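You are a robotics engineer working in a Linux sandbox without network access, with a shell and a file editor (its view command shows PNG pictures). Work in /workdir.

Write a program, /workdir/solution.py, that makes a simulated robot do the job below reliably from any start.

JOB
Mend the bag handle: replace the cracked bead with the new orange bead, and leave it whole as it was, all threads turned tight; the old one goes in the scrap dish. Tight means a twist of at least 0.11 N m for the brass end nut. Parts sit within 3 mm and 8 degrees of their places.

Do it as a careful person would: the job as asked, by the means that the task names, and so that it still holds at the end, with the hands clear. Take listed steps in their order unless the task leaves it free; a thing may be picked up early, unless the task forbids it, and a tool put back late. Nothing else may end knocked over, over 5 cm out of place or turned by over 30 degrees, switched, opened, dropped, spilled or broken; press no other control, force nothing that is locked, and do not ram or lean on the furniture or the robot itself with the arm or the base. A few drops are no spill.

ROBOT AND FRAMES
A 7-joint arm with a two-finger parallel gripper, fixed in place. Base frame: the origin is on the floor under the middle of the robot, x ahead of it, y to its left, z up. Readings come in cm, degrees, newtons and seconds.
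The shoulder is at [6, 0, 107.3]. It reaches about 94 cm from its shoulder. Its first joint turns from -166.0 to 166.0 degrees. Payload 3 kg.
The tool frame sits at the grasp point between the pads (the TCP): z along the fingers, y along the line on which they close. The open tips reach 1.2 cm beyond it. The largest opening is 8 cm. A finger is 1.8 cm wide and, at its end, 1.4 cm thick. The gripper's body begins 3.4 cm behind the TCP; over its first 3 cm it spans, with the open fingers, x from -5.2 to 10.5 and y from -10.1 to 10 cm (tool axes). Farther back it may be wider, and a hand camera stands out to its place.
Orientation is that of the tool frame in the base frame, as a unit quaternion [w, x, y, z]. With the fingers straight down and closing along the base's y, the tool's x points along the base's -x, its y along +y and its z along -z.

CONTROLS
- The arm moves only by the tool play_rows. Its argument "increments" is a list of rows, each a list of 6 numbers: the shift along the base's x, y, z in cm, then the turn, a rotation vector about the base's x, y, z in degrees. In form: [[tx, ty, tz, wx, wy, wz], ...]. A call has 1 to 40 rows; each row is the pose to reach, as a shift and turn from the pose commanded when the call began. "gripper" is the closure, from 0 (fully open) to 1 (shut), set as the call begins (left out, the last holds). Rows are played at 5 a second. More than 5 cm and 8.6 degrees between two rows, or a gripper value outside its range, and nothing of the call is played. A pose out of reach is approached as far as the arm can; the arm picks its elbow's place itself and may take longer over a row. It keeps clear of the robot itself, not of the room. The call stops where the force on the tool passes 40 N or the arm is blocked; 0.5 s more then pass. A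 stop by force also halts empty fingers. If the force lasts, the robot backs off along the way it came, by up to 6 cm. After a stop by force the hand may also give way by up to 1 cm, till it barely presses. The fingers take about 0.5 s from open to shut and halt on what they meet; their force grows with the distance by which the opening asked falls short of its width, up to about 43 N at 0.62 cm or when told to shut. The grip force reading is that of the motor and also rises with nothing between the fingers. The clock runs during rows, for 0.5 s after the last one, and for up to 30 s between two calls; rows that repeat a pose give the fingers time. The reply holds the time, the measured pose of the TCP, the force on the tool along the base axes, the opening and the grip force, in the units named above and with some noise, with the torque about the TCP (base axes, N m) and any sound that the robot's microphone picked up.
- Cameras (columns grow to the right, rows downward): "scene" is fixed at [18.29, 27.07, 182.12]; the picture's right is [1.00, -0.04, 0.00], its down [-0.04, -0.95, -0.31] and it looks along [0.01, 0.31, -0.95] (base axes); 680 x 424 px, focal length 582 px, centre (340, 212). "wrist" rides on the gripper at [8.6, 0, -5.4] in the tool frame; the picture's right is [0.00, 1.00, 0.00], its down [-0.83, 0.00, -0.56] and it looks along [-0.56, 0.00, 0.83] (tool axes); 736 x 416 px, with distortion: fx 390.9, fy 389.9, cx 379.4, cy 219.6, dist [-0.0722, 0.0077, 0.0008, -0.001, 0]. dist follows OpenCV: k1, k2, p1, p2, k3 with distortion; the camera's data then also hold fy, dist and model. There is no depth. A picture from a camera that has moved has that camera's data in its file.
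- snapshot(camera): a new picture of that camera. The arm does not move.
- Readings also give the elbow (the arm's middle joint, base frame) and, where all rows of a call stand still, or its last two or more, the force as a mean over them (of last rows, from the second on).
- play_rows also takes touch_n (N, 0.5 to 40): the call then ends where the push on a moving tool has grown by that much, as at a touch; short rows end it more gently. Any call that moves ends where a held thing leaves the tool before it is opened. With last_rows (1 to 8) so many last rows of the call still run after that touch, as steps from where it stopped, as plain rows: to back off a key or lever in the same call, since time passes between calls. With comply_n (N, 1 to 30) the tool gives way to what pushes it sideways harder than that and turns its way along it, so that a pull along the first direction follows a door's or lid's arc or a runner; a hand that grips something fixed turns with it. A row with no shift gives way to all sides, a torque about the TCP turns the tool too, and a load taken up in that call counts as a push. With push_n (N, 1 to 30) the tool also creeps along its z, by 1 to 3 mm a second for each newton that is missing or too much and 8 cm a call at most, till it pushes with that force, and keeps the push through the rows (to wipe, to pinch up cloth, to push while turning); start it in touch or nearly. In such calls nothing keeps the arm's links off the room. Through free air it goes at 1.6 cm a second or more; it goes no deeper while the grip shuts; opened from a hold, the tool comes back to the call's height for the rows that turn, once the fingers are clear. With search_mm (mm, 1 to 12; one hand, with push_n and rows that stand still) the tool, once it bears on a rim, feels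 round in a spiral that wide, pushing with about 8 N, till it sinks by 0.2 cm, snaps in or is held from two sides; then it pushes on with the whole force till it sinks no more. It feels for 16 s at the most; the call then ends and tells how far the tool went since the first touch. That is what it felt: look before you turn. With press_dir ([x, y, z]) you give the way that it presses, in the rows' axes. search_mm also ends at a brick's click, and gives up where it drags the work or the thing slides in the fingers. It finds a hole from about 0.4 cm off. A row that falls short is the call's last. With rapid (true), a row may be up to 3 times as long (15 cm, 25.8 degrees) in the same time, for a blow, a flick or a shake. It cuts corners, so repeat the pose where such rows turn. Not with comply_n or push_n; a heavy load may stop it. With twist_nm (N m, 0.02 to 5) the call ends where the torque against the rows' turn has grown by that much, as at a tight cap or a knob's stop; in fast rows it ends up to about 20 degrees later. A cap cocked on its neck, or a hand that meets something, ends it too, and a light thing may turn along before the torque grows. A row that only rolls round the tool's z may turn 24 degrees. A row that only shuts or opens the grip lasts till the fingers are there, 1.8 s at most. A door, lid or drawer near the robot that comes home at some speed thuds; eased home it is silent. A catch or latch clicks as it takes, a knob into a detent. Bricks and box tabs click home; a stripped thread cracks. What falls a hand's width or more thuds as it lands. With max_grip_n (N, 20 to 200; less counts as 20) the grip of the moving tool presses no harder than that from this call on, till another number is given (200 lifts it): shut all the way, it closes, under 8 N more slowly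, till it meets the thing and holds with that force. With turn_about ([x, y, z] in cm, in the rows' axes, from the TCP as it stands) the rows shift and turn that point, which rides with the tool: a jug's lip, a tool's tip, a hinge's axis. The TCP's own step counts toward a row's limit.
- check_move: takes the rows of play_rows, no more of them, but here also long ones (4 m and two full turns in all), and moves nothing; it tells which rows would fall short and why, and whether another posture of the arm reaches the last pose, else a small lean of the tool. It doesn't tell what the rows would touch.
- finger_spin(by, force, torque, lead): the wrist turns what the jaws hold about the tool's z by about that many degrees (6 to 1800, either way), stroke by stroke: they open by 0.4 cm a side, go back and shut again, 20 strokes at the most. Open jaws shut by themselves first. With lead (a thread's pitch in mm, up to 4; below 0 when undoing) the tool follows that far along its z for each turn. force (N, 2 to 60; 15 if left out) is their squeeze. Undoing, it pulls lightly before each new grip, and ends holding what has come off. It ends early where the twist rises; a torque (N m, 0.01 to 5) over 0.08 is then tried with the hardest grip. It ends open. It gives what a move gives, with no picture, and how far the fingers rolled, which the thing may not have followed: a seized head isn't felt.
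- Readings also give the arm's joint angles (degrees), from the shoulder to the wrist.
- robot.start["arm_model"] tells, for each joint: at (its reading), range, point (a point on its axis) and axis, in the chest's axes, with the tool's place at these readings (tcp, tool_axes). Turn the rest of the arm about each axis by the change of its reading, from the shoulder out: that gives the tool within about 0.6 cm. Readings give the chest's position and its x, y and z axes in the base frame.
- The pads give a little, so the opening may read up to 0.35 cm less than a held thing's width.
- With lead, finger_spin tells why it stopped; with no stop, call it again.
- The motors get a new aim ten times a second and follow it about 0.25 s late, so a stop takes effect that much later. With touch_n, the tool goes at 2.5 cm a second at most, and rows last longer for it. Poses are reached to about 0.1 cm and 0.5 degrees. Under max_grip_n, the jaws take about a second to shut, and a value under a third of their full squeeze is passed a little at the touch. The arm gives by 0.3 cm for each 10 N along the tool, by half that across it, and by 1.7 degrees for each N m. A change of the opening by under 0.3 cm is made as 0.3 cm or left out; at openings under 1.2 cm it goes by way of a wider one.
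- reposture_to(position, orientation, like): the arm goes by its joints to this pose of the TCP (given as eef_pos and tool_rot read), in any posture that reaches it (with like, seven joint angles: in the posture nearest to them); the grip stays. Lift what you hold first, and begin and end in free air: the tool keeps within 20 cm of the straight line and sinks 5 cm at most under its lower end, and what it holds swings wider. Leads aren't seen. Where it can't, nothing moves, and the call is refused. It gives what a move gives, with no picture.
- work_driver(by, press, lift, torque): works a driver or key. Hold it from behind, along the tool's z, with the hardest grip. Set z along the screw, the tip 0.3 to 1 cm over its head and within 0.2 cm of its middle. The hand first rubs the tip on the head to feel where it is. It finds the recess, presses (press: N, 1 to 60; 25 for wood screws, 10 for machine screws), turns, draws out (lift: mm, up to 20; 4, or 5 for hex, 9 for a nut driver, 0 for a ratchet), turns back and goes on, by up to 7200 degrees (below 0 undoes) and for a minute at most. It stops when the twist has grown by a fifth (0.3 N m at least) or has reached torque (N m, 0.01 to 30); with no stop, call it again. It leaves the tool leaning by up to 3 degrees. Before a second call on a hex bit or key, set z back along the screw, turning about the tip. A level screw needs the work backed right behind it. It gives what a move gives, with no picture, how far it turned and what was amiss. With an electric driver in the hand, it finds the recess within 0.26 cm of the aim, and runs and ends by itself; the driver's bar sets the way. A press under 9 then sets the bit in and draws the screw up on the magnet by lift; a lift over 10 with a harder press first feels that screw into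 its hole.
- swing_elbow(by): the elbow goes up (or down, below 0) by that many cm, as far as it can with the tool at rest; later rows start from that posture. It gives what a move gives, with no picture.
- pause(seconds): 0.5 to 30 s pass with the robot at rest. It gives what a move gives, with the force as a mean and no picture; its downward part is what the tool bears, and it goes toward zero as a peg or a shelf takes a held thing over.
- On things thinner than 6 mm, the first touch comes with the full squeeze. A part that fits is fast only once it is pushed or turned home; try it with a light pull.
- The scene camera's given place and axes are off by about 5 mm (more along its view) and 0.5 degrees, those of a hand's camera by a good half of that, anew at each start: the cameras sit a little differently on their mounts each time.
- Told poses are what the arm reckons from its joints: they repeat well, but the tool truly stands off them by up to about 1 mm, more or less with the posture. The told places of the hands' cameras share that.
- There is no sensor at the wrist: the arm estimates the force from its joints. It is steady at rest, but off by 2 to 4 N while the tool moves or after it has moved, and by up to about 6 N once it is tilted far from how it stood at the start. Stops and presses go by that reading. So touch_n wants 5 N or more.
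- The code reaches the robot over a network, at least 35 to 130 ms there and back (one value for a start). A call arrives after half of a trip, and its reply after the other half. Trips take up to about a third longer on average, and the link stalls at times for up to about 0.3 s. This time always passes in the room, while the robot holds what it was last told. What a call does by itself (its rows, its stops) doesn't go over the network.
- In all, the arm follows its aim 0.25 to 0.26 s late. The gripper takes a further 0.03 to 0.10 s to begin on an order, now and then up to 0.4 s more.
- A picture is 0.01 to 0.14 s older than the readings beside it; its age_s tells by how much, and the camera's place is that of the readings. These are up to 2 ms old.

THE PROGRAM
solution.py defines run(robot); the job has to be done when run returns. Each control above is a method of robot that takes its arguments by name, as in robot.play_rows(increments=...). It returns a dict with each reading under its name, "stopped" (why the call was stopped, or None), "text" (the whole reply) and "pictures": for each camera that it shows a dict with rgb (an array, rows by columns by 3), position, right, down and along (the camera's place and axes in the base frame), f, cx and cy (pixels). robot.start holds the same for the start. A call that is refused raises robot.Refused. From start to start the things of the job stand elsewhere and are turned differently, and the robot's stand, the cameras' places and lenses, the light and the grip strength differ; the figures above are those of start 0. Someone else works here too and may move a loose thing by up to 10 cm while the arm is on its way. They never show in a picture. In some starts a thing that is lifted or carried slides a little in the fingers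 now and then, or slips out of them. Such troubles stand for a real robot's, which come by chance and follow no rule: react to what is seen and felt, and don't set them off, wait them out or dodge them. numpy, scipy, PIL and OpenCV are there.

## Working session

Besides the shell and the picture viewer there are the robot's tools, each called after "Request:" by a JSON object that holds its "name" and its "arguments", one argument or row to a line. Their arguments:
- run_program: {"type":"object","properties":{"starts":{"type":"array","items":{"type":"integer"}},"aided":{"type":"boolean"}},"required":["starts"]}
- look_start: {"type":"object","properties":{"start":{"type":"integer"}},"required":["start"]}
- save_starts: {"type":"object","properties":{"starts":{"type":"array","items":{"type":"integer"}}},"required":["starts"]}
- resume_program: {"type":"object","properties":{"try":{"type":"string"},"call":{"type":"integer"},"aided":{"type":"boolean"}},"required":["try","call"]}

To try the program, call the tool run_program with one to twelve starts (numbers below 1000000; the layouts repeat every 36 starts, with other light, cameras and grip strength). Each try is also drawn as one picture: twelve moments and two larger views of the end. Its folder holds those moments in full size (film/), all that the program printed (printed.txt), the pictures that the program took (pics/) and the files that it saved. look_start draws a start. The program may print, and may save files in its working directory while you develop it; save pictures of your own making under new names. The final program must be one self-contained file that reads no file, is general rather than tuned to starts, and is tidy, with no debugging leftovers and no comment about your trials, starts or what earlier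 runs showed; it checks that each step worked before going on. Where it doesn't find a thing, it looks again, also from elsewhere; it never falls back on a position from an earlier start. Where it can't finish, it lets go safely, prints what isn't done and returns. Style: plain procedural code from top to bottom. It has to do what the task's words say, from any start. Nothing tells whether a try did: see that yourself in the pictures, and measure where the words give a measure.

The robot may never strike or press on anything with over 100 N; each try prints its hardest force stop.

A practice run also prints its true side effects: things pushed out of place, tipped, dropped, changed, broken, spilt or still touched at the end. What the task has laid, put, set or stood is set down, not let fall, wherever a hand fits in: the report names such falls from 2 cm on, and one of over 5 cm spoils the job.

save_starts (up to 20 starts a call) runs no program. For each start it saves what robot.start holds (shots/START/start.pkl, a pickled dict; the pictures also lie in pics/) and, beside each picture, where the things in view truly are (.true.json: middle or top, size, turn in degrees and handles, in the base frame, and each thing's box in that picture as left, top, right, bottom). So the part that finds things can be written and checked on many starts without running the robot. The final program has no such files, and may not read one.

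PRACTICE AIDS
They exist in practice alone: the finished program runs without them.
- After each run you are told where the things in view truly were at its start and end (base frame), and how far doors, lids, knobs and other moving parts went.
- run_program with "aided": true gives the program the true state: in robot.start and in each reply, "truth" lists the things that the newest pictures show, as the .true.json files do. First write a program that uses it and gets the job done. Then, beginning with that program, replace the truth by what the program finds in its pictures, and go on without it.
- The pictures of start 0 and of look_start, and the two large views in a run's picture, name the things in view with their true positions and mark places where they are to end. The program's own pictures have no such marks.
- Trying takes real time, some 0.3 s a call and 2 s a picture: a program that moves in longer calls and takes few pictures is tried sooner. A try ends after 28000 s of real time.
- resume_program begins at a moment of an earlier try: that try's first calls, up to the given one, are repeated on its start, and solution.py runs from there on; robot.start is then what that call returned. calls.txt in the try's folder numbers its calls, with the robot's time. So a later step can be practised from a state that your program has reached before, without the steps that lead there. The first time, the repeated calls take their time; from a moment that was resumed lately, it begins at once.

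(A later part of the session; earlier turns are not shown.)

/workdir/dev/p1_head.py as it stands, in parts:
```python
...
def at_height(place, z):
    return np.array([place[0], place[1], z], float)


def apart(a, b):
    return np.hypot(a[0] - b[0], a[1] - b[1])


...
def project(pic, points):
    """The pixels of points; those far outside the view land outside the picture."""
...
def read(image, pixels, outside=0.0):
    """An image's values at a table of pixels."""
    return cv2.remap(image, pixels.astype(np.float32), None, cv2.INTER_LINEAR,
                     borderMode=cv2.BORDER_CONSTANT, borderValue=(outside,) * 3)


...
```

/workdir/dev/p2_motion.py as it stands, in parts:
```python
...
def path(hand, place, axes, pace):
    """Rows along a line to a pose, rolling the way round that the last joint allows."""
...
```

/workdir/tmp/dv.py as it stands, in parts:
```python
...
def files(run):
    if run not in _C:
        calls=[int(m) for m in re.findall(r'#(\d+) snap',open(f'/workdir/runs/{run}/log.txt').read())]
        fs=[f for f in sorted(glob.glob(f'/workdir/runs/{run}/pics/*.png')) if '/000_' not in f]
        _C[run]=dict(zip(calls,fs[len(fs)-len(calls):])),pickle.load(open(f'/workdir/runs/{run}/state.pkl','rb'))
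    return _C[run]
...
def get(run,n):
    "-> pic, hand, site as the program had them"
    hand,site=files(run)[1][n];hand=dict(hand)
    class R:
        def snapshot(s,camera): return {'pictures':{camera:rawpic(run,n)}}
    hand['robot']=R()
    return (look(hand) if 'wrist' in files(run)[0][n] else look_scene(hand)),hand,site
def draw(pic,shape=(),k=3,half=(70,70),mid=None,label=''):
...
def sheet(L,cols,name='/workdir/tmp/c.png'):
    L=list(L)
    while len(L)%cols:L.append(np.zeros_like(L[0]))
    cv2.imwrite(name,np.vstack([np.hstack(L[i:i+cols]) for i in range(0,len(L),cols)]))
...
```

```bash
cd /workdir; cat dev/p3_job.py
```

```text
# ---------------------------------------------------------------- keeping track of things

def work_swing(place):
    """How far round from the outward direction a leaning hand has most play in its joints."""
    return -40 if apart(place, SHOULDER) > 77 else -50


def find_handle(hand, site):
    """Find the handle, and from views all round it the camera's true mount."""
    for swing in (0, 35, -35, 70):
        if swing:
            aside = at_height(SHOULDER + 45 * heading(bearing(hand["place"]) + swing), SEARCH_Z + 6)
            move(hand, aside, tool_axes(aside, -180, upward(0)))
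        rough, score = spot_handle(look_scene(hand), SHOULDER, 90)
        if score < 0.4:
            continue
        pics = [look_at(hand, at_height(rough, STACK_Z[0]), tool_axes(rough, -180, upward(0)),
                        SEARCH_Z)]
        rough, score = spot_handle(pics[0], rough, 8)
        if score > 0.4:
            break
    else:
        raise Setback("the handle was not found")
    hand["table"] = pics[0]["table"]
    rough, _ = measure_stack(pics[0], rough, 5, True, (0.4, 0.8))
    for swing, lean, back, z in ((-270, 0, 3, 7), (-100, 0, 3, 7), (-50, LEAN, 7, 9),
                                 (-70, 30, 0, 6), (-180, 0, 2, 6)):
        behind = drawn_in(rough - back * heading(bearing(rough)))
        travel(hand, at_height(behind, ROD_TOP + z), tool_axes(rough, swing, upward(lean)))
        pics.append(look(hand))
    place, mount, share = calibrate(pics, rough)
    if share < 0.6:
        raise Setback("the handle could not be measured")
    site["handle"], hand["mount"] = place, mount
    site["eye"] = measure_eye([remounted(pic, mount) for pic in pics[1:]], at_height(place, NUT_Z))


def is_in(site, name, place):
    return name in site and outside_box(name, *site[name], place) < 0


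def ground(site, place):
    """The height of what a loose part at this place rests on."""
    return FLOOR_Z if is_in(site, "tray", place) or is_in(site, "dish", place) else TABLE_Z


def bare(hand, site, pic):
    """The picture without the handle and without what the hand holds."""
    pic = masked(pic, rings([(1.5, 0), (1.5, ROD_TOP - TABLE_Z)]) + site["handle"])
    pic = masked(pic, rings([(2.0, 0), (2.0, 3.4)]) + site["handle"])
    return without_held(hand, pic)


def tone_at(pic, points):
    return np.median(read(pic["tone"], project(pic, points)[None])[0], axis=0)


def shows_hole(pic, place):
    hole, face = (tone_at(pic, rings([(radius, BEAD_H / 2)]) + place)[2] for radius in (0.1, 0.6))
    return hole < face - 0.25


def resting_pose(site, pic, name, spot):
    """How a part near a spot stands or lies: (place, axis, share of its outline seen)."""
    part, floor = part_of(name), ground(site, spot)
    standing = measure_part(pic, part["shape"], at_height(spot, floor + part["height"] / 2), UP,
                            (1, 0.02, 0.1), (0.3, 0.6))
    if part is BEAD and shows_hole(pic, standing[0]):
        return standing
    poses = [standing] if part is NUT else []
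    for way in rings([(1, 0)], 12)[:12 if part is NUT else 6]:
        guess = at_height(spot - 0.8 * way * (part is NUT), floor + part["radius"])
        poses.append(measure_part(pic, part["lying"], guess, way, (1, 0.02, 8)))
    return max(poses, key=lambda pose: pose[2])


def see_part(site, pic, name, middle, reach):
    """Note where a picture shows a loose part, if it does, and give its axis."""
    others = [place for other, place in site["loose"].items() if other != name]
    for spot in spot_parts(pic, name, middle, reach)[:4]:
        if all(apart(spot, other) > 1.5 for other in others):
            place, axis, share = resting_pose(site, pic, name, spot)
            if share > 0.35:
                site["loose"][name] = place
                return axis
    return None


def see_again(pic, name, place, axis):
    """Measure a loose part from close by: (place, axis)."""
    shape, tilt = ("shape", 0.1) if axis[2] > 0.7 else ("lying", 8)
    place, axis, share = measure_part(pic, part_of(name)[shape], place, axis, (1, 0.02, tilt),
                                      (0.3, 0.6))
    if share < 0.35 or not spot_parts(pic, name, place, 1.8):
        raise Setback(f"the {name} part is no longer where it was")
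    return place, axis


def take_stock(site, pic, middle):
    """Note the places of the tray and the dish where a picture shows them, and name those."""
    seen = []
    for name in BOXES:
        place, angle, score = spot_box(pic, name, middle, 30)
        if score > 0.45:
            site[name] = (place, angle)
            seen.append(name)
    return seen


def search_places(site):
    """Places from over which the whole of the work area can be seen."""
    ahead = bearing(site["handle"])
    distance = np.clip(apart(site["handle"], SHOULDER) - 5, 60, 68)
    return [at_height(SHOULDER + distance * heading(ahead + off), TABLE_Z)
            for off in (25, 0, 50, -25)]


def overview(hand, place, z=CARRY_Z + 2):
    """Look down on a place, keeping a held nut upright."""
    if hand["held"] and angle_between(hand["held"]["axis"], upward(0)) < 15:
        return look_at(hand, place, tool_axes(place, -100, upward(0)), z)
    return look_at(hand, place, tool_axes(place, work_swing(place), upward(LEAN)), z)


def find_box(hand, site, name):
    """Look down on the tray or the dish and note where it stands. Gives the picture."""
    if name not in site:
        place, angle, score = spot_box(look_scene(hand), name, site["handle"], 55)
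        if score > 0.42:
            site[name] = (place, angle)
    for search in [None] * (name in site) + search_places(site):
        if search is not None:
            pic = overview(hand, search, SEARCH_Z)
            if name not in take_stock(site, bare(hand, site, pic), search):
                continue
        place = site[name][0]
        pic = overview(hand, place)
        if name in take_stock(site, bare(hand, site, pic), place):
            return pic
    raise Setback(f"the {name} was not found")


def find_part(hand, site, name):
    """Look for a loose part till it is seen from right above: (its axis, the picture)."""
    for search in [None] + search_places(site):
        if search is not None:
            pic = bare(hand, site, overview(hand, search, SEARCH_Z))
            if see_part(site, pic, name, search, 30) is None:
                continue
        for _ in range(2):
            place = at_height(site["loose"].get(name, hand["dropped"]), TABLE_Z)
            pic = bare(hand, site, overview(hand, place))
            take_stock(site, pic, place)
            axis = see_part(site, pic, name, place, 2)
            if axis is None:
                axis = see_part(site, pic, name, place, 20)
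            if axis is None:
                break
            if apart(site["loose"][name], place) < 4:
                return axis, pic
    raise Setback(f"the {name} part was not found")


# ---------------------------------------------------------------- picking and placing

def tall_things(site, pic, middle):
    """Places beyond a spot that are not bare table, such as the leaflet's foot."""
    cells = grid(middle, 18, 0.6)
    strange = read(likeness(pic, "wood") + pic["hidden"], project(pic, cells), 1.0) < 0.2
    strange &= (cells - middle) @ heading(bearing(middle)) > -3
    strange &= np.linalg.norm(cells - site["handle"], axis=2) > 5
    for name in BOXES:
        if name in site:
            strange &= outside_box(name, *site[name], cells) > 1.5
    strange = cv2.morphologyEx(strange.astype(np.uint8), cv2.MORPH_OPEN, np.ones((7, 7)))
    return cells[strange > cv2.erode(strange, np.ones((3, 3)))]


def obstacles(site, pic, middle, but=None):
    """What stands on the table near a place, as rows of posts: x, y, radius, top."""
    posts = [(*site["handle"][:2], 1.7, ROD_TOP), (*site["handle"][:2], 2.2, TABLE_Z + 3.4),
             (*site["handle"][:2], 4.0, TABLE_Z + 0.8)]
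    posts += [(x, y, 1.0, SEARCH_Z) for x, y, _ in tall_things(site, pic, middle)]
    for name, place in site["loose"].items():
        if name != but:
            posts.append((*place[:2], BEAD_R, FLOOR_Z + (NUT_H + EYE_H if name == "nut" else BEAD_H)))
    for name, box in BOXES.items():
        if name in site:
            cells = grid(site[name][0], 12, 0.3)
            rim = cells[np.abs(outside_box(name, *site[name], cells) + 0.25) < 0.16]
            posts += [(x, y, 0.3, box["top"]) for x, y, _ in rim]
    return np.array(posts)


def clearance(pose, gap, posts):
    """How far the hand keeps from the posts, up to what is ample."""
    points = hand_points(gap) @ pose[1].T + pose[0]
    beside = np.linalg.norm(points[:, None, :2] - posts[:, :2], axis=2) - posts[:, 2]
    return min(np.maximum(beside, points[:, 2:] - posts[:, 3]).min(), 0.5)


def roomiest(hand, choices, gap, posts):
    """The tool pose in reach with most room, from the first of some lists that has room at all."""
    rated = [(clearance(pose, gap, posts), rank, pose)
             for rank, poses in enumerate(choices) for pose in poses]
    rated.sort(key=lambda entry: (-min(entry[0], 0.05), entry[1], -entry[0]))
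    for _, _, pose in rated[:40]:
        if in_reach(hand, *pose):
            return pose
    raise Setback("the place is out of reach")


def facings(place, up):
    """Orientations of the tool with its direction `up` upright, in order of liking."""
    if angle_between(up, upward(LEAN)) > 30:
        swings = [-180 + off for off in (0, 30, -30, 60, -60, 90, -90, 120, -120)]
    else:
        swings = [work_swing(place) + off for off in (0, -15, 15, -30, 30, -45, 45, -60, -90)]
    return [tool_axes(place, swing, up) for swing in swings]


def grasps(name, place, axis):
    """Lists of tool poses for taking a part; a lying one so that leaning over will stand it up."""
    if axis[2] > 0.7:
        choices = [[axes for lean in leans for axes in facings(place, upward(lean))]
                   for leans in ([(0,), (20, -15)] if name == "nut" else [(LEAN, LEAN - 6), (25, 0)])]
    else:
        swing = bearing(SHOULDER + axis) - bearing(place)
        choices = [[tool_axes(place, swing + end + side, upward(lean))
                    for side, lean in zip((0, 180), leans) for end in (0, 180)[:2 - (name == "nut")]]
                   for leans in [(LEAN_RANGE[0], LEAN), (-5, 25)]]
    return [[(place - axes @ part_of(name)["grasp"], axes) for axes in turns] for turns in choices]


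def pick_up(hand, site, name):
    """Take a loose part, looking at it again from just above: (both pictures, its place)."""
    part = part_of(name)
    set_gap(hand, part["opening"])
    axis, pic = find_part(hand, site, name)
    place = site["loose"][name]
    posts = obstacles(site, pic, place, but=name)
    target, axes = roomiest(hand, grasps(name, place, axis), part["opening"], posts)
    travel(hand, target + 4.5 * UP, axes)
    close = bare(hand, site, look(hand))
    place, axis = see_again(close, name, place, axis)
    target = place - axes @ part["grasp"]
    move(hand, target + 2.8 * UP, axes, pace=1.0)
    if not move(hand, target, axes, pace=0.6, touch_n=9) and hand["place"][2] > target[2] + 0.45:
        raise Setback(f"the fingers met something beside the {name} part")
    grip(hand, name, place, axis)
    del site["loose"][name]
    rise(hand)
    return [pic, close], place


def set_down(hand, site, pic, spots, leans=()):
    """Stand the held part on the roomiest of some spots and let go of it.

    It goes down as upright as the hand can hold it, or else at one of the other leans.
    """
    held = hand["held"]
    name, part = held["name"], part_of(held["name"])
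    upright = np.clip(np.degrees(np.arctan2(held["axis"][0], -held["axis"][2])), *LEAN_RANGE)
    body = posed(part["shape"], held["at"], held["axis"])[-1][0]
    choices = [[(at_height(spot - axes @ held["at"], ground(site, spot) - (body @ axes[2]).min()), axes)
                for spot in spots for axes in facings(spot, upward(lean))]
               for lean in (upright, *leans)]
    posts = obstacles(site, bare(hand, site, pic), spots[0])
    target, axes = roomiest(hand, choices, part["opening"], posts)
    travel(hand, target + 2.8 * UP, axes)
    move(hand, target - 0.15 * UP, axes, pace=0.6, touch_n=8)
    if hand["place"][2] > target[2] + 0.7:
        raise Setback(f"something is in the way of the {name} part")
    site["loose"][name] = held_pose(hand)[0]
    set_gap(hand, part["opening"])
    move(hand, target + 4.5 * UP, axes, pace=1.0)


def park(hand, site):
    """Stand what the hand holds in the tray, well apart from the other parts."""
    if not hand["held"]:
        return
    pic = find_box(hand, site, "tray")
    sight_held(hand, pic)
    middle, angle = site["tray"]
    rest = bare(hand, site, pic)
    for name, last in list(site["loose"].items()):
        if is_in(site, "tray", last) and see_part(site, rest, name, last, 2) is None:
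            see_part(site, rest, name, middle, 12)
    name, posts = hand["held"]["name"], obstacles(site, rest, middle)

    def merit(spot):
        regrips = grasps(name, at_height(spot, FLOOR_Z + part_of(name)["height"] / 2), UP)[0]
        return (min([4.0] + [apart(spot, other) for other in site["loose"].values()]),
                max(clearance(pose, part_of(name)["opening"], posts) for pose in regrips[:3]),
                spot @ heading(bearing(middle) + work_swing(middle)))

    spots = [middle + turn(UP * angle) @ (x, y, 0) for x in (-5, 0, 5) for y in (-2.4, 2.4)]
    set_down(hand, site, pic, sorted(spots, key=merit, reverse=True)[:2])


def scrap(hand, site):
    """Lay the held bead in the dish, and see that it is there."""
    pic = find_box(hand, site, "dish")
    sight_held(hand, pic)
    set_down(hand, site, pic, [site["dish"][0]], (33, 22))
    if not is_scrapped(hand, site):
        raise Setback("the cracked bead is not in the dish")


def is_scrapped(hand, site):
    pic = bare(hand, site, find_box(hand, site, "dish"))
    return any(is_in(site, "dish", spot) for spot in spot_parts(pic, "cracked", site["dish"][0], 7))


# ---------------------------------------------------------------- work on the rod

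def sight_rod(hand, site, up):
    """Take a picture from just behind the rod, leaning as for a bead."""
    handle = site["handle"]
    behind = heading(bearing(handle) + work_swing(handle))
    travel(hand, at_height(handle - 3.4 * behind, CARRY_Z), tool_axes(handle, work_swing(handle), up))
    return look(hand)


def sight_nut(hand, site, swing=-180):
    """Take a picture from just beside the rod, upright as for the nut."""
    handle = site["handle"]
    beside = handle + 2 * heading(bearing(handle) + swing)
    travel(hand, at_height(beside, CARRY_Z if hand["held"] else CARRY_Z + 1),
           tool_axes(handle, swing, upward(0)))
    return look(hand)


def rod_place(pic, site, count, nut=False):
    """Where the rod stands, as the arm reckons in its present posture."""
    place, share = measure_stack(pic, site["handle"], count, nut)
    return place if share > 0.4 and apart(place, site["handle"]) < 0.4 else site["handle"]


def bead_on_rod(hand, site, level):
    """Where the bead of a level is on the rod, or None: green and other beads take turns."""
    pic = sight_rod(hand, site, upward(LEAN))
    place, _, share = measure_part(pic, BEAD["shape"], at_height(site["handle"], PERCH_Z), UP, (0.1, 0.03, 2))
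    if share < 0.55:
        place = at_height(rod_place(pic, site, level + 1), STACK_Z[level])
    is_green = tone_at(pic, rings([(1.05, 0.7)]) + place)[0] < -0.42
    return place if is_green == (STACK[level] == "green") else None


def nut_on_rod(hand, site):
    """Where the nut is on the rod, or None."""
    pic = sight_nut(hand, site)
    guess = at_height(rod_place(pic, site, 5, nut=True), NUT_Z + 0.25)
    if tone_at(pic, rings([(0.7, 0), (0.7, 0.5)]) + guess)[1] < 0.2:
        return None
    return max((measure_part(pic, NUT["shape"], guess + dz * UP, UP, (0.03, 0.4, 1), ())
                for dz in (-0.25, 0, 0.25)), key=lambda pose: pose[2])[0]


def lift_off(hand):
    """Lift the held part clear of the rod, but not the rod out of its clip."""
    if not move(hand, at_height(hand["place"], CARRY_Z), pace=0.5, touch_n=11):
        set_gap(hand, 4.0)
        raise Setback("the part sticks on the rod")


def pull_off(hand, site, name, place):
    """Lift the top bead off the rod."""
    set_gap(hand, 4.0)
    axes = tool_axes(place, work_swing(place), upward(LEAN))
    target = place - axes @ BEAD["grasp"]
    move(hand, at_height(target, CARRY_Z), axes, pace=1.5)
    move(hand, target + 1.5 * UP, axes, pace=1.5)
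    move(hand, target, axes, pace=0.6)
    grip(hand, name, place)
    lift_off(hand)


def lower_over_rod(hand, rod, axes, seat_z):
    """Lower the held part over the rod's tip to a height, feeling its way past rims."""
    name = hand["held"]["name"]
    offset = axes @ hand["held"]["at"]
    tip = at_height(rod, ROD_TOP + part_of(name)["height"] / 2) - offset
    move(hand, tip + 1.5 * UP, axes, pace=1.0)
    move(hand, tip + 0.9 * UP, axes, pace=0.6)
    tip += (tip - hand["place"]) * (0.5, 0.5, 0)
    move(hand, tip + 0.3 * UP, axes, pace=0.6)
    move(hand, at_height(tip, seat_z - offset[2] - 0.05), axes, pace=0.25, touch_n=6)
    for _ in range(4):
        if held_pose(hand)[0][2] > seat_z + 0.25:
            play(hand, [STILL] * 3, push_n=8, search_mm=2, press_dir=[0, 0, -1])
    if held_pose(hand)[0][2] > seat_z + 0.4:
        lift_off(hand)
        raise Setback(f"the {name} part did not go onto the rod")


def thread(hand, site, level):
    """Lower the held bead over the rod and down onto the one below."""
    pic = sight_rod(hand, site, hand["held"]["axis"])
    sight_held(hand, pic)
    check_grasp(hand)
    rod = rod_place(without_held(hand, pic), site, level)
    lower_over_rod(hand, rod, tool_axes(rod, work_swing(rod), hand["held"]["axis"]), STACK_Z[level])
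    hand["dropped"] = rod
    set_gap(hand, 4.0)
    rise(hand)


def reach_for_nut(hand, place):
    """Bring the open fingers down round the nut on the rod."""
    axes = tool_axes(place, -180, upward(0))
    target = place - axes @ NUT["grasp"]
    set_gap(hand, 3.4)
    move(hand, at_height(target, CARRY_Z + 1), axes, pace=1.0)
    move(hand, target + 1.5 * UP, axes, pace=1.0)
    move(hand, target, axes, pace=0.6)


def spin(hand, by, **options):
    """Turn the nut by about so many degrees, and tell why it stopped if it did so sooner."""
    left = abs(by)
    for _ in range(8):
        reply = hand["robot"].finger_spin(by=float(np.copysign(min(left, 1800), by)), force=15,
                                          **options)
        left -= abs(reply["fingers rolled"])
        if note(hand, reply) or left < 30:
            break
        raise_elbow(hand)
    return reply["stopped"] or ""


def unscrew(hand, place):
    """Turn the nut off the rod and keep hold of it."""
    reach_for_nut(hand, place)
    if "come off" not in spin(hand, -360 * (THREAD_TURNS + 2), lead=-PITCH_MM):
        set_gap(hand, 3.4)
        raise Setback("the nut did not come off")
    grip(hand, "nut", hand["place"] + hand["axes"] @ NUT["grasp"] - 0.25 * UP)
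    lift_off(hand)
    raise_elbow(hand)


def start_nut(hand, site, eye):
    """Set the held nut on the start of the thread, turned so that its eye will end as it was."""
    roll = site["eye"] + TIGHTENING_TURN - eye
    swing = -270 + (facing(hand["axes"], 0) + roll - bearing(site["handle"]) + 90) % 180
    pic = sight_nut(hand, site, swing)
    sight_held(hand, pic)
    check_grasp(hand)
    rod = rod_place(without_held(hand, pic), site, 5)
    lower_over_rod(hand, rod, tool_axes(rod, swing, upward(0)), NUT_Z + THREAD_TURNS * PITCH_MM / 10)
    hand.update(held=None, dropped=rod)


def tighten(hand):
    """Run the nut down, then try its twist again with the fingers clear of the beads."""
    play(hand, [STILL], max_grip_n=200)
    spin(hand, 360 * (THREAD_TURNS + 1), lead=PITCH_MM, torque=TIGHT_NM[0])
    set_gap(hand, 3.4)
    move(hand, at_height(hand["place"], NUT_Z + NUT["grasp"][2] + 0.1), pace=0.6)
    tight = any("torque asked for" in spin(hand, 120, torque=torque) for torque in TIGHT_NM)
    set_gap(hand, 4.0)
    rise(hand, CARRY_Z + 1)
    if not tight:
        raise Setback("the nut did not come tight")


# ---------------------------------------------------------------- the steps of the job
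# Each step first sees how things are, so that it can be begun again after a setback.

def find_new_bead(hand, site):
    find_box(hand, site, "tray")
    hand["dropped"] = site["tray"][0]
    find_part(hand, site, "orange")


def remove_nut(hand, site):
    if not hand["held"]:
        place = nut_on_rod(hand, site)
        if place is None:
            pick_up(hand, site, "nut")
        else:
            unscrew(hand, place)
    park(hand, site)


def remove_bead(hand, site, name, level):
    if not hand["held"]:
        place = None if name in site["loose"] else bead_on_rod(hand, site, level)
        if place is None:
            pick_up(hand, site, name)
        else:
            pull_off(hand, site, name, place)
    if name == "cracked":
        scrap(hand, site)
    else:
        park(hand, site)


def add_bead(hand, site, name, level):
    park(hand, site)
    place = None if name in site["loose"] else bead_on_rod(hand, site, level)
    if place is None:
        pick_up(hand, site, name)
    elif place[2] > STACK_Z[level] + 1:
        pull_off(hand, site, name, place)
    else:
        return
    check_grasp(hand)
    thread(hand, site, level)
    place = bead_on_rod(hand, site, level)
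    if place is None or place[2] > STACK_Z[level] + 1:
        raise Setback(f"the {name} bead is not in its place")


def add_nut(hand, site):
    park(hand, site)
    place = None if "nut" in site["loose"] else nut_on_rod(hand, site)
    if place is None:
        pics, place = pick_up(hand, site, "nut")
        check_grasp(hand)
        start_nut(hand, site, measure_eye(pics, place))
    else:
        reach_for_nut(hand, place)
    tighten(hand)
    place = nut_on_rod(hand, site)
    if place is None:
        raise Setback("the nut is not on the rod")
    if place[2] > NUT_Z + 0.3:
        unscrew(hand, place)
        raise Setback("the nut came tight before it was down")


def check_scrap(hand, site):
    if hand["held"] or not is_scrapped(hand, site):
        if not hand["held"]:
            pick_up(hand, site, "cracked")
        scrap(hand, site)


STEPS = [("finding the handle", find_handle),
         ("finding the new bead", find_new_bead),
         ("taking the nut off", remove_nut),
         ("taking the cream bead off", remove_bead, "cream", 4),
         ("taking the green bead off", remove_bead, "green", 3),
         ("scrapping the cracked bead", remove_bead, "cracked", 2),
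         ("threading the orange bead", add_bead, "orange", 2),
         ("threading the green bead", add_bead, "green", 3),
         ("threading the cream bead", add_bead, "cream", 4),
         ("screwing the nut tight", add_nut),
         ("checking the scrap dish", check_scrap)]


def succeeds(hand, site, title, step, *details, tries=10):
    """Do a step, beginning it again from a safe height where it goes wrong."""
    for _ in range(tries):
        try:
            unwind(hand)
            rise(hand)
            step(hand, site, *details)
            return True
        except (Setback, hand["robot"].Refused) as setback:
            print(f"Setback in {title}: {setback}.")
    return False


def let_go(hand, site):
    """Stand what the hand still holds on the table, on the robot's side of the handle."""
    if hand["held"]:
        handle = site["handle"]
        spots = [handle - 9 * heading(bearing(handle) + off) for off in (0, 40, -40)]
        set_down(hand, site, overview(hand, spots[0]), spots, (33, 22))


def stand_clear(hand, site):
    travel(hand, drawn_in(at_height(hand["place"], CARRY_Z + 6)), hand["axes"])


def run(robot):
    hand = {"robot": robot, "held": None, "mount": np.zeros(6), "table": None}
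    site = {"loose": {}}
    note(hand, robot.start)
    to_do = list(STEPS)
    while to_do and succeeds(hand, site, *to_do[0]):
        del to_do[0]
    for step in (park, let_go, stand_clear):
        succeeds(hand, site, "clearing up", step, tries=2)
    if to_do:
        print("Not done: " + ", ".join(title for title, *_ in to_do) + ".")
    else:
        print("The handle is mended, its nut is tight and the cracked bead is in the scrap dish.")
```

```bash
cd /workdir; cat dev/p4_debug.py; cat mk.sh mkx.sh; cat tmp/mkf.py tmp/lg.sh tmp/dv.py
```

```text
# ================================================================ DEV LOGGING (not in the final program)
import pickle as _pk, time as _tm, traceback as _tb
np.set_printoptions(precision=2, suppress=True, linewidth=220)
_D = {"n": 0, "pic": 0, "depth": 0, "state": {}, "stack": [""]}
FAULTS = globals().get("FAULTS", [])
_L = []
def _p(*a): _L.append("  " * _D["depth"] + " ".join(str(x) for x in a))
def _short(v):
    if isinstance(v, dict): return "{}" if "robot" in v or "loose" in v or "rgb" in v else str(v)
    if isinstance(v, (list, tuple)):
        if len(v) and isinstance(v[0], tuple) and len(v[0]) == 2 and isinstance(v[0][1], str): return "shape"
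        return "[" + ", ".join(_short(x) for x in v[:6]) + "]"
    if isinstance(v, np.ndarray): return str(v) if v.size < 8 else ("R(%.0f,%.1f)" % (facing(v, 0), np.degrees(np.arccos(np.clip(-v[2, 2], -1, 1)))) if v.shape == (3, 3) else "arr%s" % (v.shape,))
    if isinstance(v, (float, np.floating)): return "%.2f" % v
    return str(v)
def _wrap(name, enter):
    if name not in globals(): return
    f = globals()[name]
    def g(*a, **k):
        args = " ".join(s for s in (_short(x) for x in a) if s != "{}") if name != "roomiest" else ""
        if name == "measure_part" and _D["stack"][-1] in ("resting_pose", "measure_eye"): return f(*a, **k)
        _D["stack"].append(name)
        if name in ("unwind", "park") and (not a[0]["held"] if name == "park" else abs(a[0]["joints"][2]) <= 60 and abs(a[0]["joints"][4]) <= 135 and a[0]["joints"][5] >= 0): _D["stack"].pop(); return f(*a, **k)
        if enter: _p(">", name, args, k or ""); _D["depth"] += 1
        try: r = f(*a, **k)
        except Setback as e:
            if enter: _p("SETBACK", name, e)
            if enter and _D["depth"] == 1: print("#%d" % _D["n"], end=" ")
            raise
        finally:
            _D["stack"].pop()
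            if enter: _D["depth"] -= 1
        if not enter or r is not None: _p("=", name, args if not enter else "", "->", _short(r))
        if name in ("sight_held", "grip") and a[0]["held"]: _p("  held", a[0]["held"]["at"], "axis lean %.1f side %.1f" % (np.degrees(np.arctan2(a[0]["held"]["axis"][0], -a[0]["held"]["axis"][2])), np.degrees(np.arcsin(a[0]["held"]["axis"][1]))))
        if name == "roomiest": _p("  clearance %.2f" % clearance(r, a[2], a[3]))
        if name == "calibrate": _pk.dump({"handle": r[0], "mount": r[1], "table": a[0][0]["table"]}, open("cal.pkl", "wb"))
        return r
    globals()[name] = g
for _n in "unwind find_new_bead remove_nut remove_bead add_bead add_nut check_scrap lower_over_rod find_handle find_box find_part pick_up park scrap set_down pull_off thread unscrew start_nut tighten sight_held bead_on_rod nut_on_rod is_scrapped stand_clear".split(): _wrap(_n, True)
for _n in "spot_handle spot_box spot_parts measure_stack measure_part resting_pose measure_eye see_again calibrate grip tone_at roomiest".split(): _wrap(_n, False)
class _Proxy:
    def __init__(s, r): s._r = r; s.start = r.start; s.Refused = r.Refused
    def __getattr__(s, name):
        f = getattr(s._r, name)
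        def g(**k):
            h = _D.get("hand"); r = None
            if name == "play_rows" and h and h["held"] and FAULTS:
                for fl in FAULTS:
                    rows = np.array(k["increments"])
                    if fl["name"] == h["held"]["name"] and all(x in _D["stack"] for x in fl["in"].split()) and len(rows) >= 3 and "push_n" not in k and not fl.get("used"):
                        fl["skip"] = fl.get("skip", 0) - 1
                        if fl["skip"] >= 0: continue
                        fl["used"] = 1
                        n = max(1, int(len(rows) * fl["at"]))
                        if "z" in fl: n = 1 + int(np.argmin(np.abs(h["place"][2] + rows[:, 2] - fl["z"])))
                        r = f(increments=rows[:n].tolist())
                        if fl.get("tilt"):
                            _note(h, r); w = h["axes"][:, 1] * fl["tilt"] + h["axes"][:, 0] * fl.get("side", 0)
                            m = int(np.linalg.norm(w) / 8) + 1
                            f(increments=[[0, 0, 0, *(w * i / m)] for i in range(1, m + 1)])
                        f(increments=[[0] * 6] * 3, gripper=0.55)
                        r = f(increments=[[0] * 6] * 6, gripper=1 - (2 * part_of(fl["name"])["radius"] - SQUEEZE) / 8); r["stopped"] = "the held thing left the tool"
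                        _p("FAULT", fl); print("FAULT", fl["name"], fl["in"], end="; ")
                        break
            if r is None: r = f(**k)
            _D["n"] += 1; s._last = r
            if name == "snapshot": _D["state"][-_D["n"]] = r.get("truth")
            skip = ('time_s', 'eef_pos', 'tool_rot', 'wrist_', 'finger_gap', 'gripper_force', 'joint angles', 'elbow:', 'chest')
            ex = ' | '.join(l for l in r['text'].split('\n') if not l.startswith(skip))
            import re as _re
            ex = _re.sub(r"joints allow[^]]*]|mean force: [^]]*]|; the commanded pose[^|]*|\| stopped.*", "", ex).strip(" |")
            o = {a: b for a, b in k.items() if a != "increments"}
            if name == "snapshot":
                _p("#%d snap %s" % (_D["n"], k["camera"]), " ".join("%s%s/%s/%s" % (t["name"][:5], t["centre"], t.get("tilt"), t.get("yaw")) for t in r.get("truth", []) if "centre" in t and (("bead" in t["name"] and "tray" not in t["name"] and not (t["centre"][2] in (78.3, 80.5))) or "nut" in t["name"])).replace(", ", ","))
                h = _D.get("hand")
                if h: _D["state"][_D["n"]] = {a: h[a] for a in ("place", "axes", "gap", "held", "mount", "table")}, _pk.loads(_pk.dumps(_D.get("site")))
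            elif name == "check_move": _p("#%d check" % _D["n"], ex[:90])
            else: _p("#%d %s" % (_D["n"], name[:6]), len(k.get("increments", [])) or "", o or "", "t%.0f" % r["time_s"], np.array(r["eef_pos"]), "F", np.round(r["wrist_force"], 1), "gap", r["finger_gap"], "%.0fN" % r["gripper_force"], "q", np.round(r["joint angles"]).astype(int), ("STOP " + str(r["stopped"]).split(";")[0]) if r["stopped"] else "", ex[:400])
            return r
        return g
_note, _fh = note, find_handle
def note(hand, reply):
    _D["hand"] = hand
    return _note(hand, reply)
def find_handle(hand, site):
    _D["site"] = site
    return _fh(hand, site)
STEPS = [(s[0], globals()[{"finding the handle": "find_handle"}.get(s[0], s[1].__name__)], *s[2:]) for s in STEPS]
_run = run
def run(robot):
    global FAULTS
    FAULTS = globals().get("FAULT_TABLE", {}).get(str([round(float(v), 1) for v in robot.start["eef_pos"]]), FAULTS)
    try: _run(_Proxy(robot))
    except Exception: _p(_tb.format_exc()); print(_tb.format_exc()[-300:])
    finally: _pk.dump(_D["state"], open("state.pkl", "wb")); open("log.txt", "w").write("\n".join(_L))
#!/bin/sh
# mk.sh [clean]: build solution.py
cd /workdir
if [ "$1" = clean ]; then cat dev/p1_head.py dev/p2_motion.py dev/p3_job.py > solution.py; else cat dev/p1_head.py dev/p2_motion.py dev/p3_job.py dev/p4_debug.py > solution.py; fi
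python3 -c "import solution" && wc -l solution.py
#!/bin/sh
cd /workdir; cat dev/p1_head.py dev/p2_motion.py dev/p3_job.py dev/$1.py dev/p4_debug.py > solution.py; python3 -c "import solution"
"mkf.py 'python dict start->faults' : writes dev/ef.py"
import sys,pickle
def F(name,where,**k): return dict(name=name,**{'in':where},at=k.pop('at',.5),**k)
T=eval(sys.argv[1]); out={}
for s,f in T.items():
    d=pickle.load(open(f'/workdir/shots/{s}/start.pkl','rb')); out[str([round(float(v),1) for v in d['eef_pos']])]=f
assert len(out)==len(T)
open('/workdir/dev/ef.py','w').write('\n\nFAULT_TABLE = %r\n'%out)
#!/bin/sh
# lg.sh RUN from to NAME : compact log keeping only the truth of NAME
W=${W:-210} /workdir/tmp/log.sh $1 $2 $3 | python3 -c "
import sys,re
keep='$4'
for l in sys.stdin:
    if re.search('spot_box|tone_at|every row|find_box|spot_parts|find_part|see_again|= grip|pick_up ->',l): continue
    l=re.sub(r'(orang|green|cream|crack|brass)\[[^ ]* ?',lambda m:m.group(0) if m.group(1) in keep else '',l)
    l=re.sub(r'= measure_part.*->','= meas',l); l=re.sub(r' t\d+ ',' ',l).replace('play_r ','').replace(\"'\",'')
    print(l.rstrip())
"
import sys,glob,json,pickle,cv2,numpy as np,re,time
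exec(open('/workdir/dev/p1_head.py').read()+open('/workdir/dev/p2_motion.py').read()+open('/workdir/dev/p3_job.py').read())
np.set_printoptions(precision=3,suppress=True,linewidth=200)
_C={}
def files(run):
    if run not in _C:
        calls=[int(m) for m in re.findall(r'#(\d+) snap',open(f'/workdir/runs/{run}/log.txt').read())]
        fs=[f for f in sorted(glob.glob(f'/workdir/runs/{run}/pics/*.png')) if '/000_' not in f]
        _C[run]=dict(zip(calls,fs[len(fs)-len(calls):])),pickle.load(open(f'/workdir/runs/{run}/state.pkl','rb'))
    return _C[run]
def rawpic(run,n):
    f=files(run)[0][n];d=json.load(open(f[:-3]+'json'));d['rgb']=cv2.imread(f)[...,::-1];return d
def get(run,n):
    "-> pic, hand, site as the program had them"
    hand,site=files(run)[1][n];hand=dict(hand)
    class R:
        def snapshot(s,camera): return {'pictures':{camera:rawpic(run,n)}}
    hand['robot']=R()
    return (look(hand) if 'wrist' in files(run)[0][n] else look_scene(hand)),hand,site
def draw(pic,shape=(),k=3,half=(70,70),mid=None,label=''):
    if mid is None:
        px=np.vstack([project(pic,p) for p,_ in shape]);mid=(px.min(0)+px.max(0))/2
    c=np.array(mid);half=np.array(half)
    M=np.float32([[k,0,(half[0]-c[0])*k],[0,k,(half[1]-c[1])*k]])
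    im=cv2.warpAffine(np.ascontiguousarray(pic['rgb'][...,::-1]).astype(np.uint8),M,tuple(int(2*h*k) for h in half),flags=cv2.INTER_CUBIC)
    for p,kind in shape:
        a,b,_=stations(project(pic,p))
        for u in mark_pixels(pic,p,a,b): cv2.circle(im,tuple(int(v) for v in np.round((u-c+half)*k*16)),12,(255,0,255) if kind!='cover' else (255,255,0),-1,cv2.LINE_AA,4)
    cv2.putText(im,str(label),(3,14),0,.45,(0,255,255),1);return im
def full(run,n,k=.7):
    im=cv2.resize(cv2.imread(files(run)[0][n]),(int(736*k),int(416*k)),interpolation=cv2.INTER_AREA);cv2.putText(im,f'{run[4:]} #{n}',(3,14),0,.45,(0,255,255),1);return im
def sheet(L,cols,name='/workdir/tmp/c.png'):
    L=list(L)
    while len(L)%cols:L.append(np.zeros_like(L[0]))
    cv2.imwrite(name,np.vstack([np.hstack(L[i:i+cols]) for i in range(0,len(L),cols)]))
if __name__=='__main__':
    run=sys.argv[1];ns=[int(a) for a in sys.argv[2:]];sheet([full(run,n,.8 if len(ns)>4 else 1) for n in ns],2 if len(ns)<=4 else 3)
```

```bash
cd /workdir; ls runs | tail -40; cat tmp/log.sh; grep -n -A8 "> bead_on_rod" runs/030_start37/log.txt | cut -c1-260 | tail -40
```

```text
023_start10
023_start11
023_start12
023_start3
023_start5
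023_start6
023_start7
023_start8
024_start29
024_start5
025_start29
025_start5
026_start13
026_start16
026_start17
026_start18
027_start14
027_start18
027_start19
027_start22
027_start28
027_start33
027_start35
027_start5
028_start13
028_start15
028_start20
028_start21
028_start27
028_start29
028_start31
028_start34
029_start20
030_start20
030_start21
030_start36
030_start37
030_start38
030_start47
030_start59
#!/bin/sh
# log.sh RUN [from] [to]
sed -e 's/ *|* *joints allow a turn[^]]*\]//' -e 's/mean force: \[[^]]*\]//' -e 's/\(snap [a-z]*\) \[.*/\1/' -e 's/shape //' -e 's/  */ /g' /workdir/runs/$1/log.txt | awk -v a="#${2:-1} " -v b="#${3:-99999} " 'index($0,a){p=1} p{print} index($0,b){exit}' | cut -c1-${W:-260}
186-  > pull_off green [35.39 59.85 84.9 ] 
187-    #77 play_r 2 {'gripper': 0.5} t360 [32.11 59.1  92.62] F [ 2.9 -0.9 -0.7] gap 3.96 0N q [ 58  23  15 116 -77  43 -63]  
--
226:  > bead_on_rod 2 
227-    #92 play_r 10  t392 [32.1  59.07 92.62] F [ 3.7 -0.4 -0.6] gap 3.35 0N q [ 57  23  16 116 -78  43 -62]  
228-    #93 snap wrist orang[3.0,53.5,75.6]/0/0.0 green[7.4,50.2,75.6]/0/39.0 cream[12.4,50.2,75.6]/0/33.0 brass[12.5,55.0,76.1]/0/-57.0 crack[35.5,60.0,82.7]/0/0.0
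229-    = measure_part shape [35.38 59.9  89.1 ] [0. 0. 1.] [0.10, 0.03, 2] -> [[35.47 59.79 89.1 ], [ 0.05 -0.02  1.  ], 0.27]
230-    = measure_stack [35.38 59.9  74.01] 3 False -> [[35.42 59.9  74.01], 0.54]
231-    = tone_at arr(48, 3) -> [ 0.16  0.3  -0.01]
232-  = bead_on_rod  -> [35.42 59.9  82.7 ]
233-  > pull_off cracked [35.42 59.9  82.7 ] 
234-    #94 play_r 2 {'gripper': 0.5} t393 [32.07 59.14 92.56] F [ 4.  -0.2 -0.8] gap 3.96 0N q [ 57  24  16 116 -78  44 -62]  
--
314:  > bead_on_rod 2 
315-    #125 play_r 3  t453 [32.07 59.1  92.6 ] F [ 4.7 -0.5 -1.6] gap 1.85 0N q [ 57  23  16 116 -77  43 -63]  
316-    #126 snap wrist orang[36.4,38.1,1.2]/90/106.0 green[7.4,50.2,75.6]/0/39.0 cream[12.4,50.2,75.6]/0/33.0 brass[12.5,55.0,76.1]/0/-57.0 crack[15.5,65.2,75.6]/0/-27.0
317-    = measure_part shape [35.38 59.9  89.1 ] [0. 0. 1.] [0.10, 0.03, 2] -> [[35.38 59.73 89.1 ], [-0.03 -0.01  1.  ], 0.24]
318-    = measure_stack [35.38 59.9  74.01] 3 False -> [[35.4  59.94 74.01], 0.47]
319-    = tone_at arr(48, 3) -> [-0.41 -0.04 -0.45]
320-  = bead_on_rod  -> [35.4  59.94 82.7 ]
321-> add_bead green 3 
322-  > pick_up green 
--
365:  > bead_on_rod 3 
366-    #147 play_r 3  t492 [32.15 59.08 92.61] F [ 3.5 -0.3 -1.5] gap 4.05 0N q [ 55  24  18 116 -79  44 -62]  
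367-    #148 snap wrist orang[36.4,38.1,1.2]/90/106.0 green[35.5,60.0,82.7]/0/14.0 cream[12.4,50.2,75.6]/0/33.0 brass[12.5,55.0,76.1]/0/-57.0 crack[15.5,65.2,75.6]/0/-27.0
368-    = measure_part shape [35.38 59.9  89.1 ] [0. 0. 1.] [0.10, 0.03, 2] -> [[35.39 59.76 89.1 ], [-0.01 -0.02  1.  ], 0.27]
369-    = measure_stack [35.38 59.9  74.01] 4 False -> [[35.39 59.84 74.01], 0.43]
370-    = tone_at arr(48, 3) -> [-0.4  -0.06 -0.48]
371-  SETBACK add_bead the green bead is not in its place
372-> add_bead green 3 
373:  > bead_on_rod 3 
374-    #149 play_r 2  t493 [32.   59.17 92.63] F [ 3.6 -0.3 -1.2] gap 4.05 0N q [ 55  24  18 116 -78  44 -62]  
375-    #150 snap wrist orang[36.4,38.1,1.2]/90/106.0 green[35.5,60.0,82.7]/0/14.0 cream[12.4,50.2,75.6]/0/33.0 brass[12.5,55.0,76.1]/0/-57.0 crack[15.5,65.2,75.6]/0/-27.0
376-    = measure_part shape [35.38 59.9  89.1 ] [0. 0. 1.] [0.10, 0.03, 2] -> [[35.3  59.77 89.1 ], [-0.01 -0.01  1.  ], 0.28]
377-    = measure_stack [35.38 59.9  74.01] 4 False -> [[35.37 59.87 74.01], 0.49]
378-    = tone_at arr(48, 3) -> [-0.4  -0.07 -0.43]
379-  > pick_up green 
380-    #151 play_r 2 {'gripper': 0.575} t495 [32.   59.16 92.63] F [ 3.7 -0.4 -1.1] gap 3.45 0N q [ 55  24  18 116 -78  44 -62]  
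381-    > find_part green 
```

```bash
cd /workdir; cat > tmp/br_data.py <<'E'
import sys; sys.path.insert(0,'/workdir/tmp')
from dv import *
import os
rows=[]
for d in sorted(glob.glob('/workdir/runs/0[23]*')):
    run=os.path.basename(d)
    if not os.path.exists(d+'/log.txt') or not os.path.exists(d+'/state.pkl'): continue
    L=open(d+'/log.txt').read().split('\n')
    for i,l in enumerate(L):
        m=re.search(r'> bead_on_rod (\d)',l)
        if m:
            for l2 in L[i+1:i+12]:
                s=re.search(r'#(\d+) snap',l2)
                if s:
                    n=int(s.group(1)); st=files(run)[1]
                    if -n not in st or not st[-n]: break
                    site=st[n][1]
                    on=[(t['name'][:6],t['centre'][2]) for t in st[-n] if 'centre' in t and 'bead' in t['name'] and 'tray' not in t['name'] and apart(t['centre'],site['handle'])<0.8]
                    rows.append((run,n,int(m.group(1)),sorted(on,key=lambda a:a[1])))
                    break
pickle.dump(rows,open('/workdir/tmp/br_rows.pkl','wb'))
print(len(rows))
import collections
print(collections.Counter((r[2],len(r[3]),r[3][-1] if r[3] else None) for r in rows))
E
python3 tmp/br_data.py; python3 - <<'E'
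import sys; sys.path.insert(0,'/workdir/tmp')
from dv import *
L=[]
for run,n in [('030_start37',93),('030_start37',126),('030_start37',148),('030_start36',109),('030_start47',57),('030_start47',54)]:
    try:
        pic,hand,site=get(run,n)
    except KeyError: continue
    mid=project(pic,at_height(site['handle'],84))
    L.append(draw(pic,(),k=3,half=(70,90),mid=mid,label=f'{run} {n}'))
sheet(L,3)
E
```

```text
164
Counter({(4, 1, ('cream ', 87.1)): 16, (3, 1, ('green ', 84.9)): 16, (4, 5, ('cream ', 87.1)): 16, (3, 4, ('green ', 84.9)): 16, (2, 1, ('cracke', 82.7)): 15, (3, 2, ('green ', 84.9)): 13, (2, 1, ('orange', 82.7)): 12, (2, 3, ('cracke', 82.7)): 10, (4, 2, ('cream ', 87.1)): 10, (4, 1, ('green ', 84.9)): 9, (2, 3, ('orange', 82.7)): 6, (3, 0, None): 6, (4, 3, ('cream ', 87.1)): 5, (2, 1, ('green ', 80.5)): 4, (3, 3, ('green ', 84.9)): 2, (2, 2, ('green ', 80.5)): 2, (3, 3, ('green ', 82.7)): 2, (4, 4, ('cream ', 87.1)): 1, (2, 2, ('cracke', 82.7)): 1, (2, 2, ('orange', 82.7)): 1, (3, 1, ('cracke', 82.7)): 1})
```

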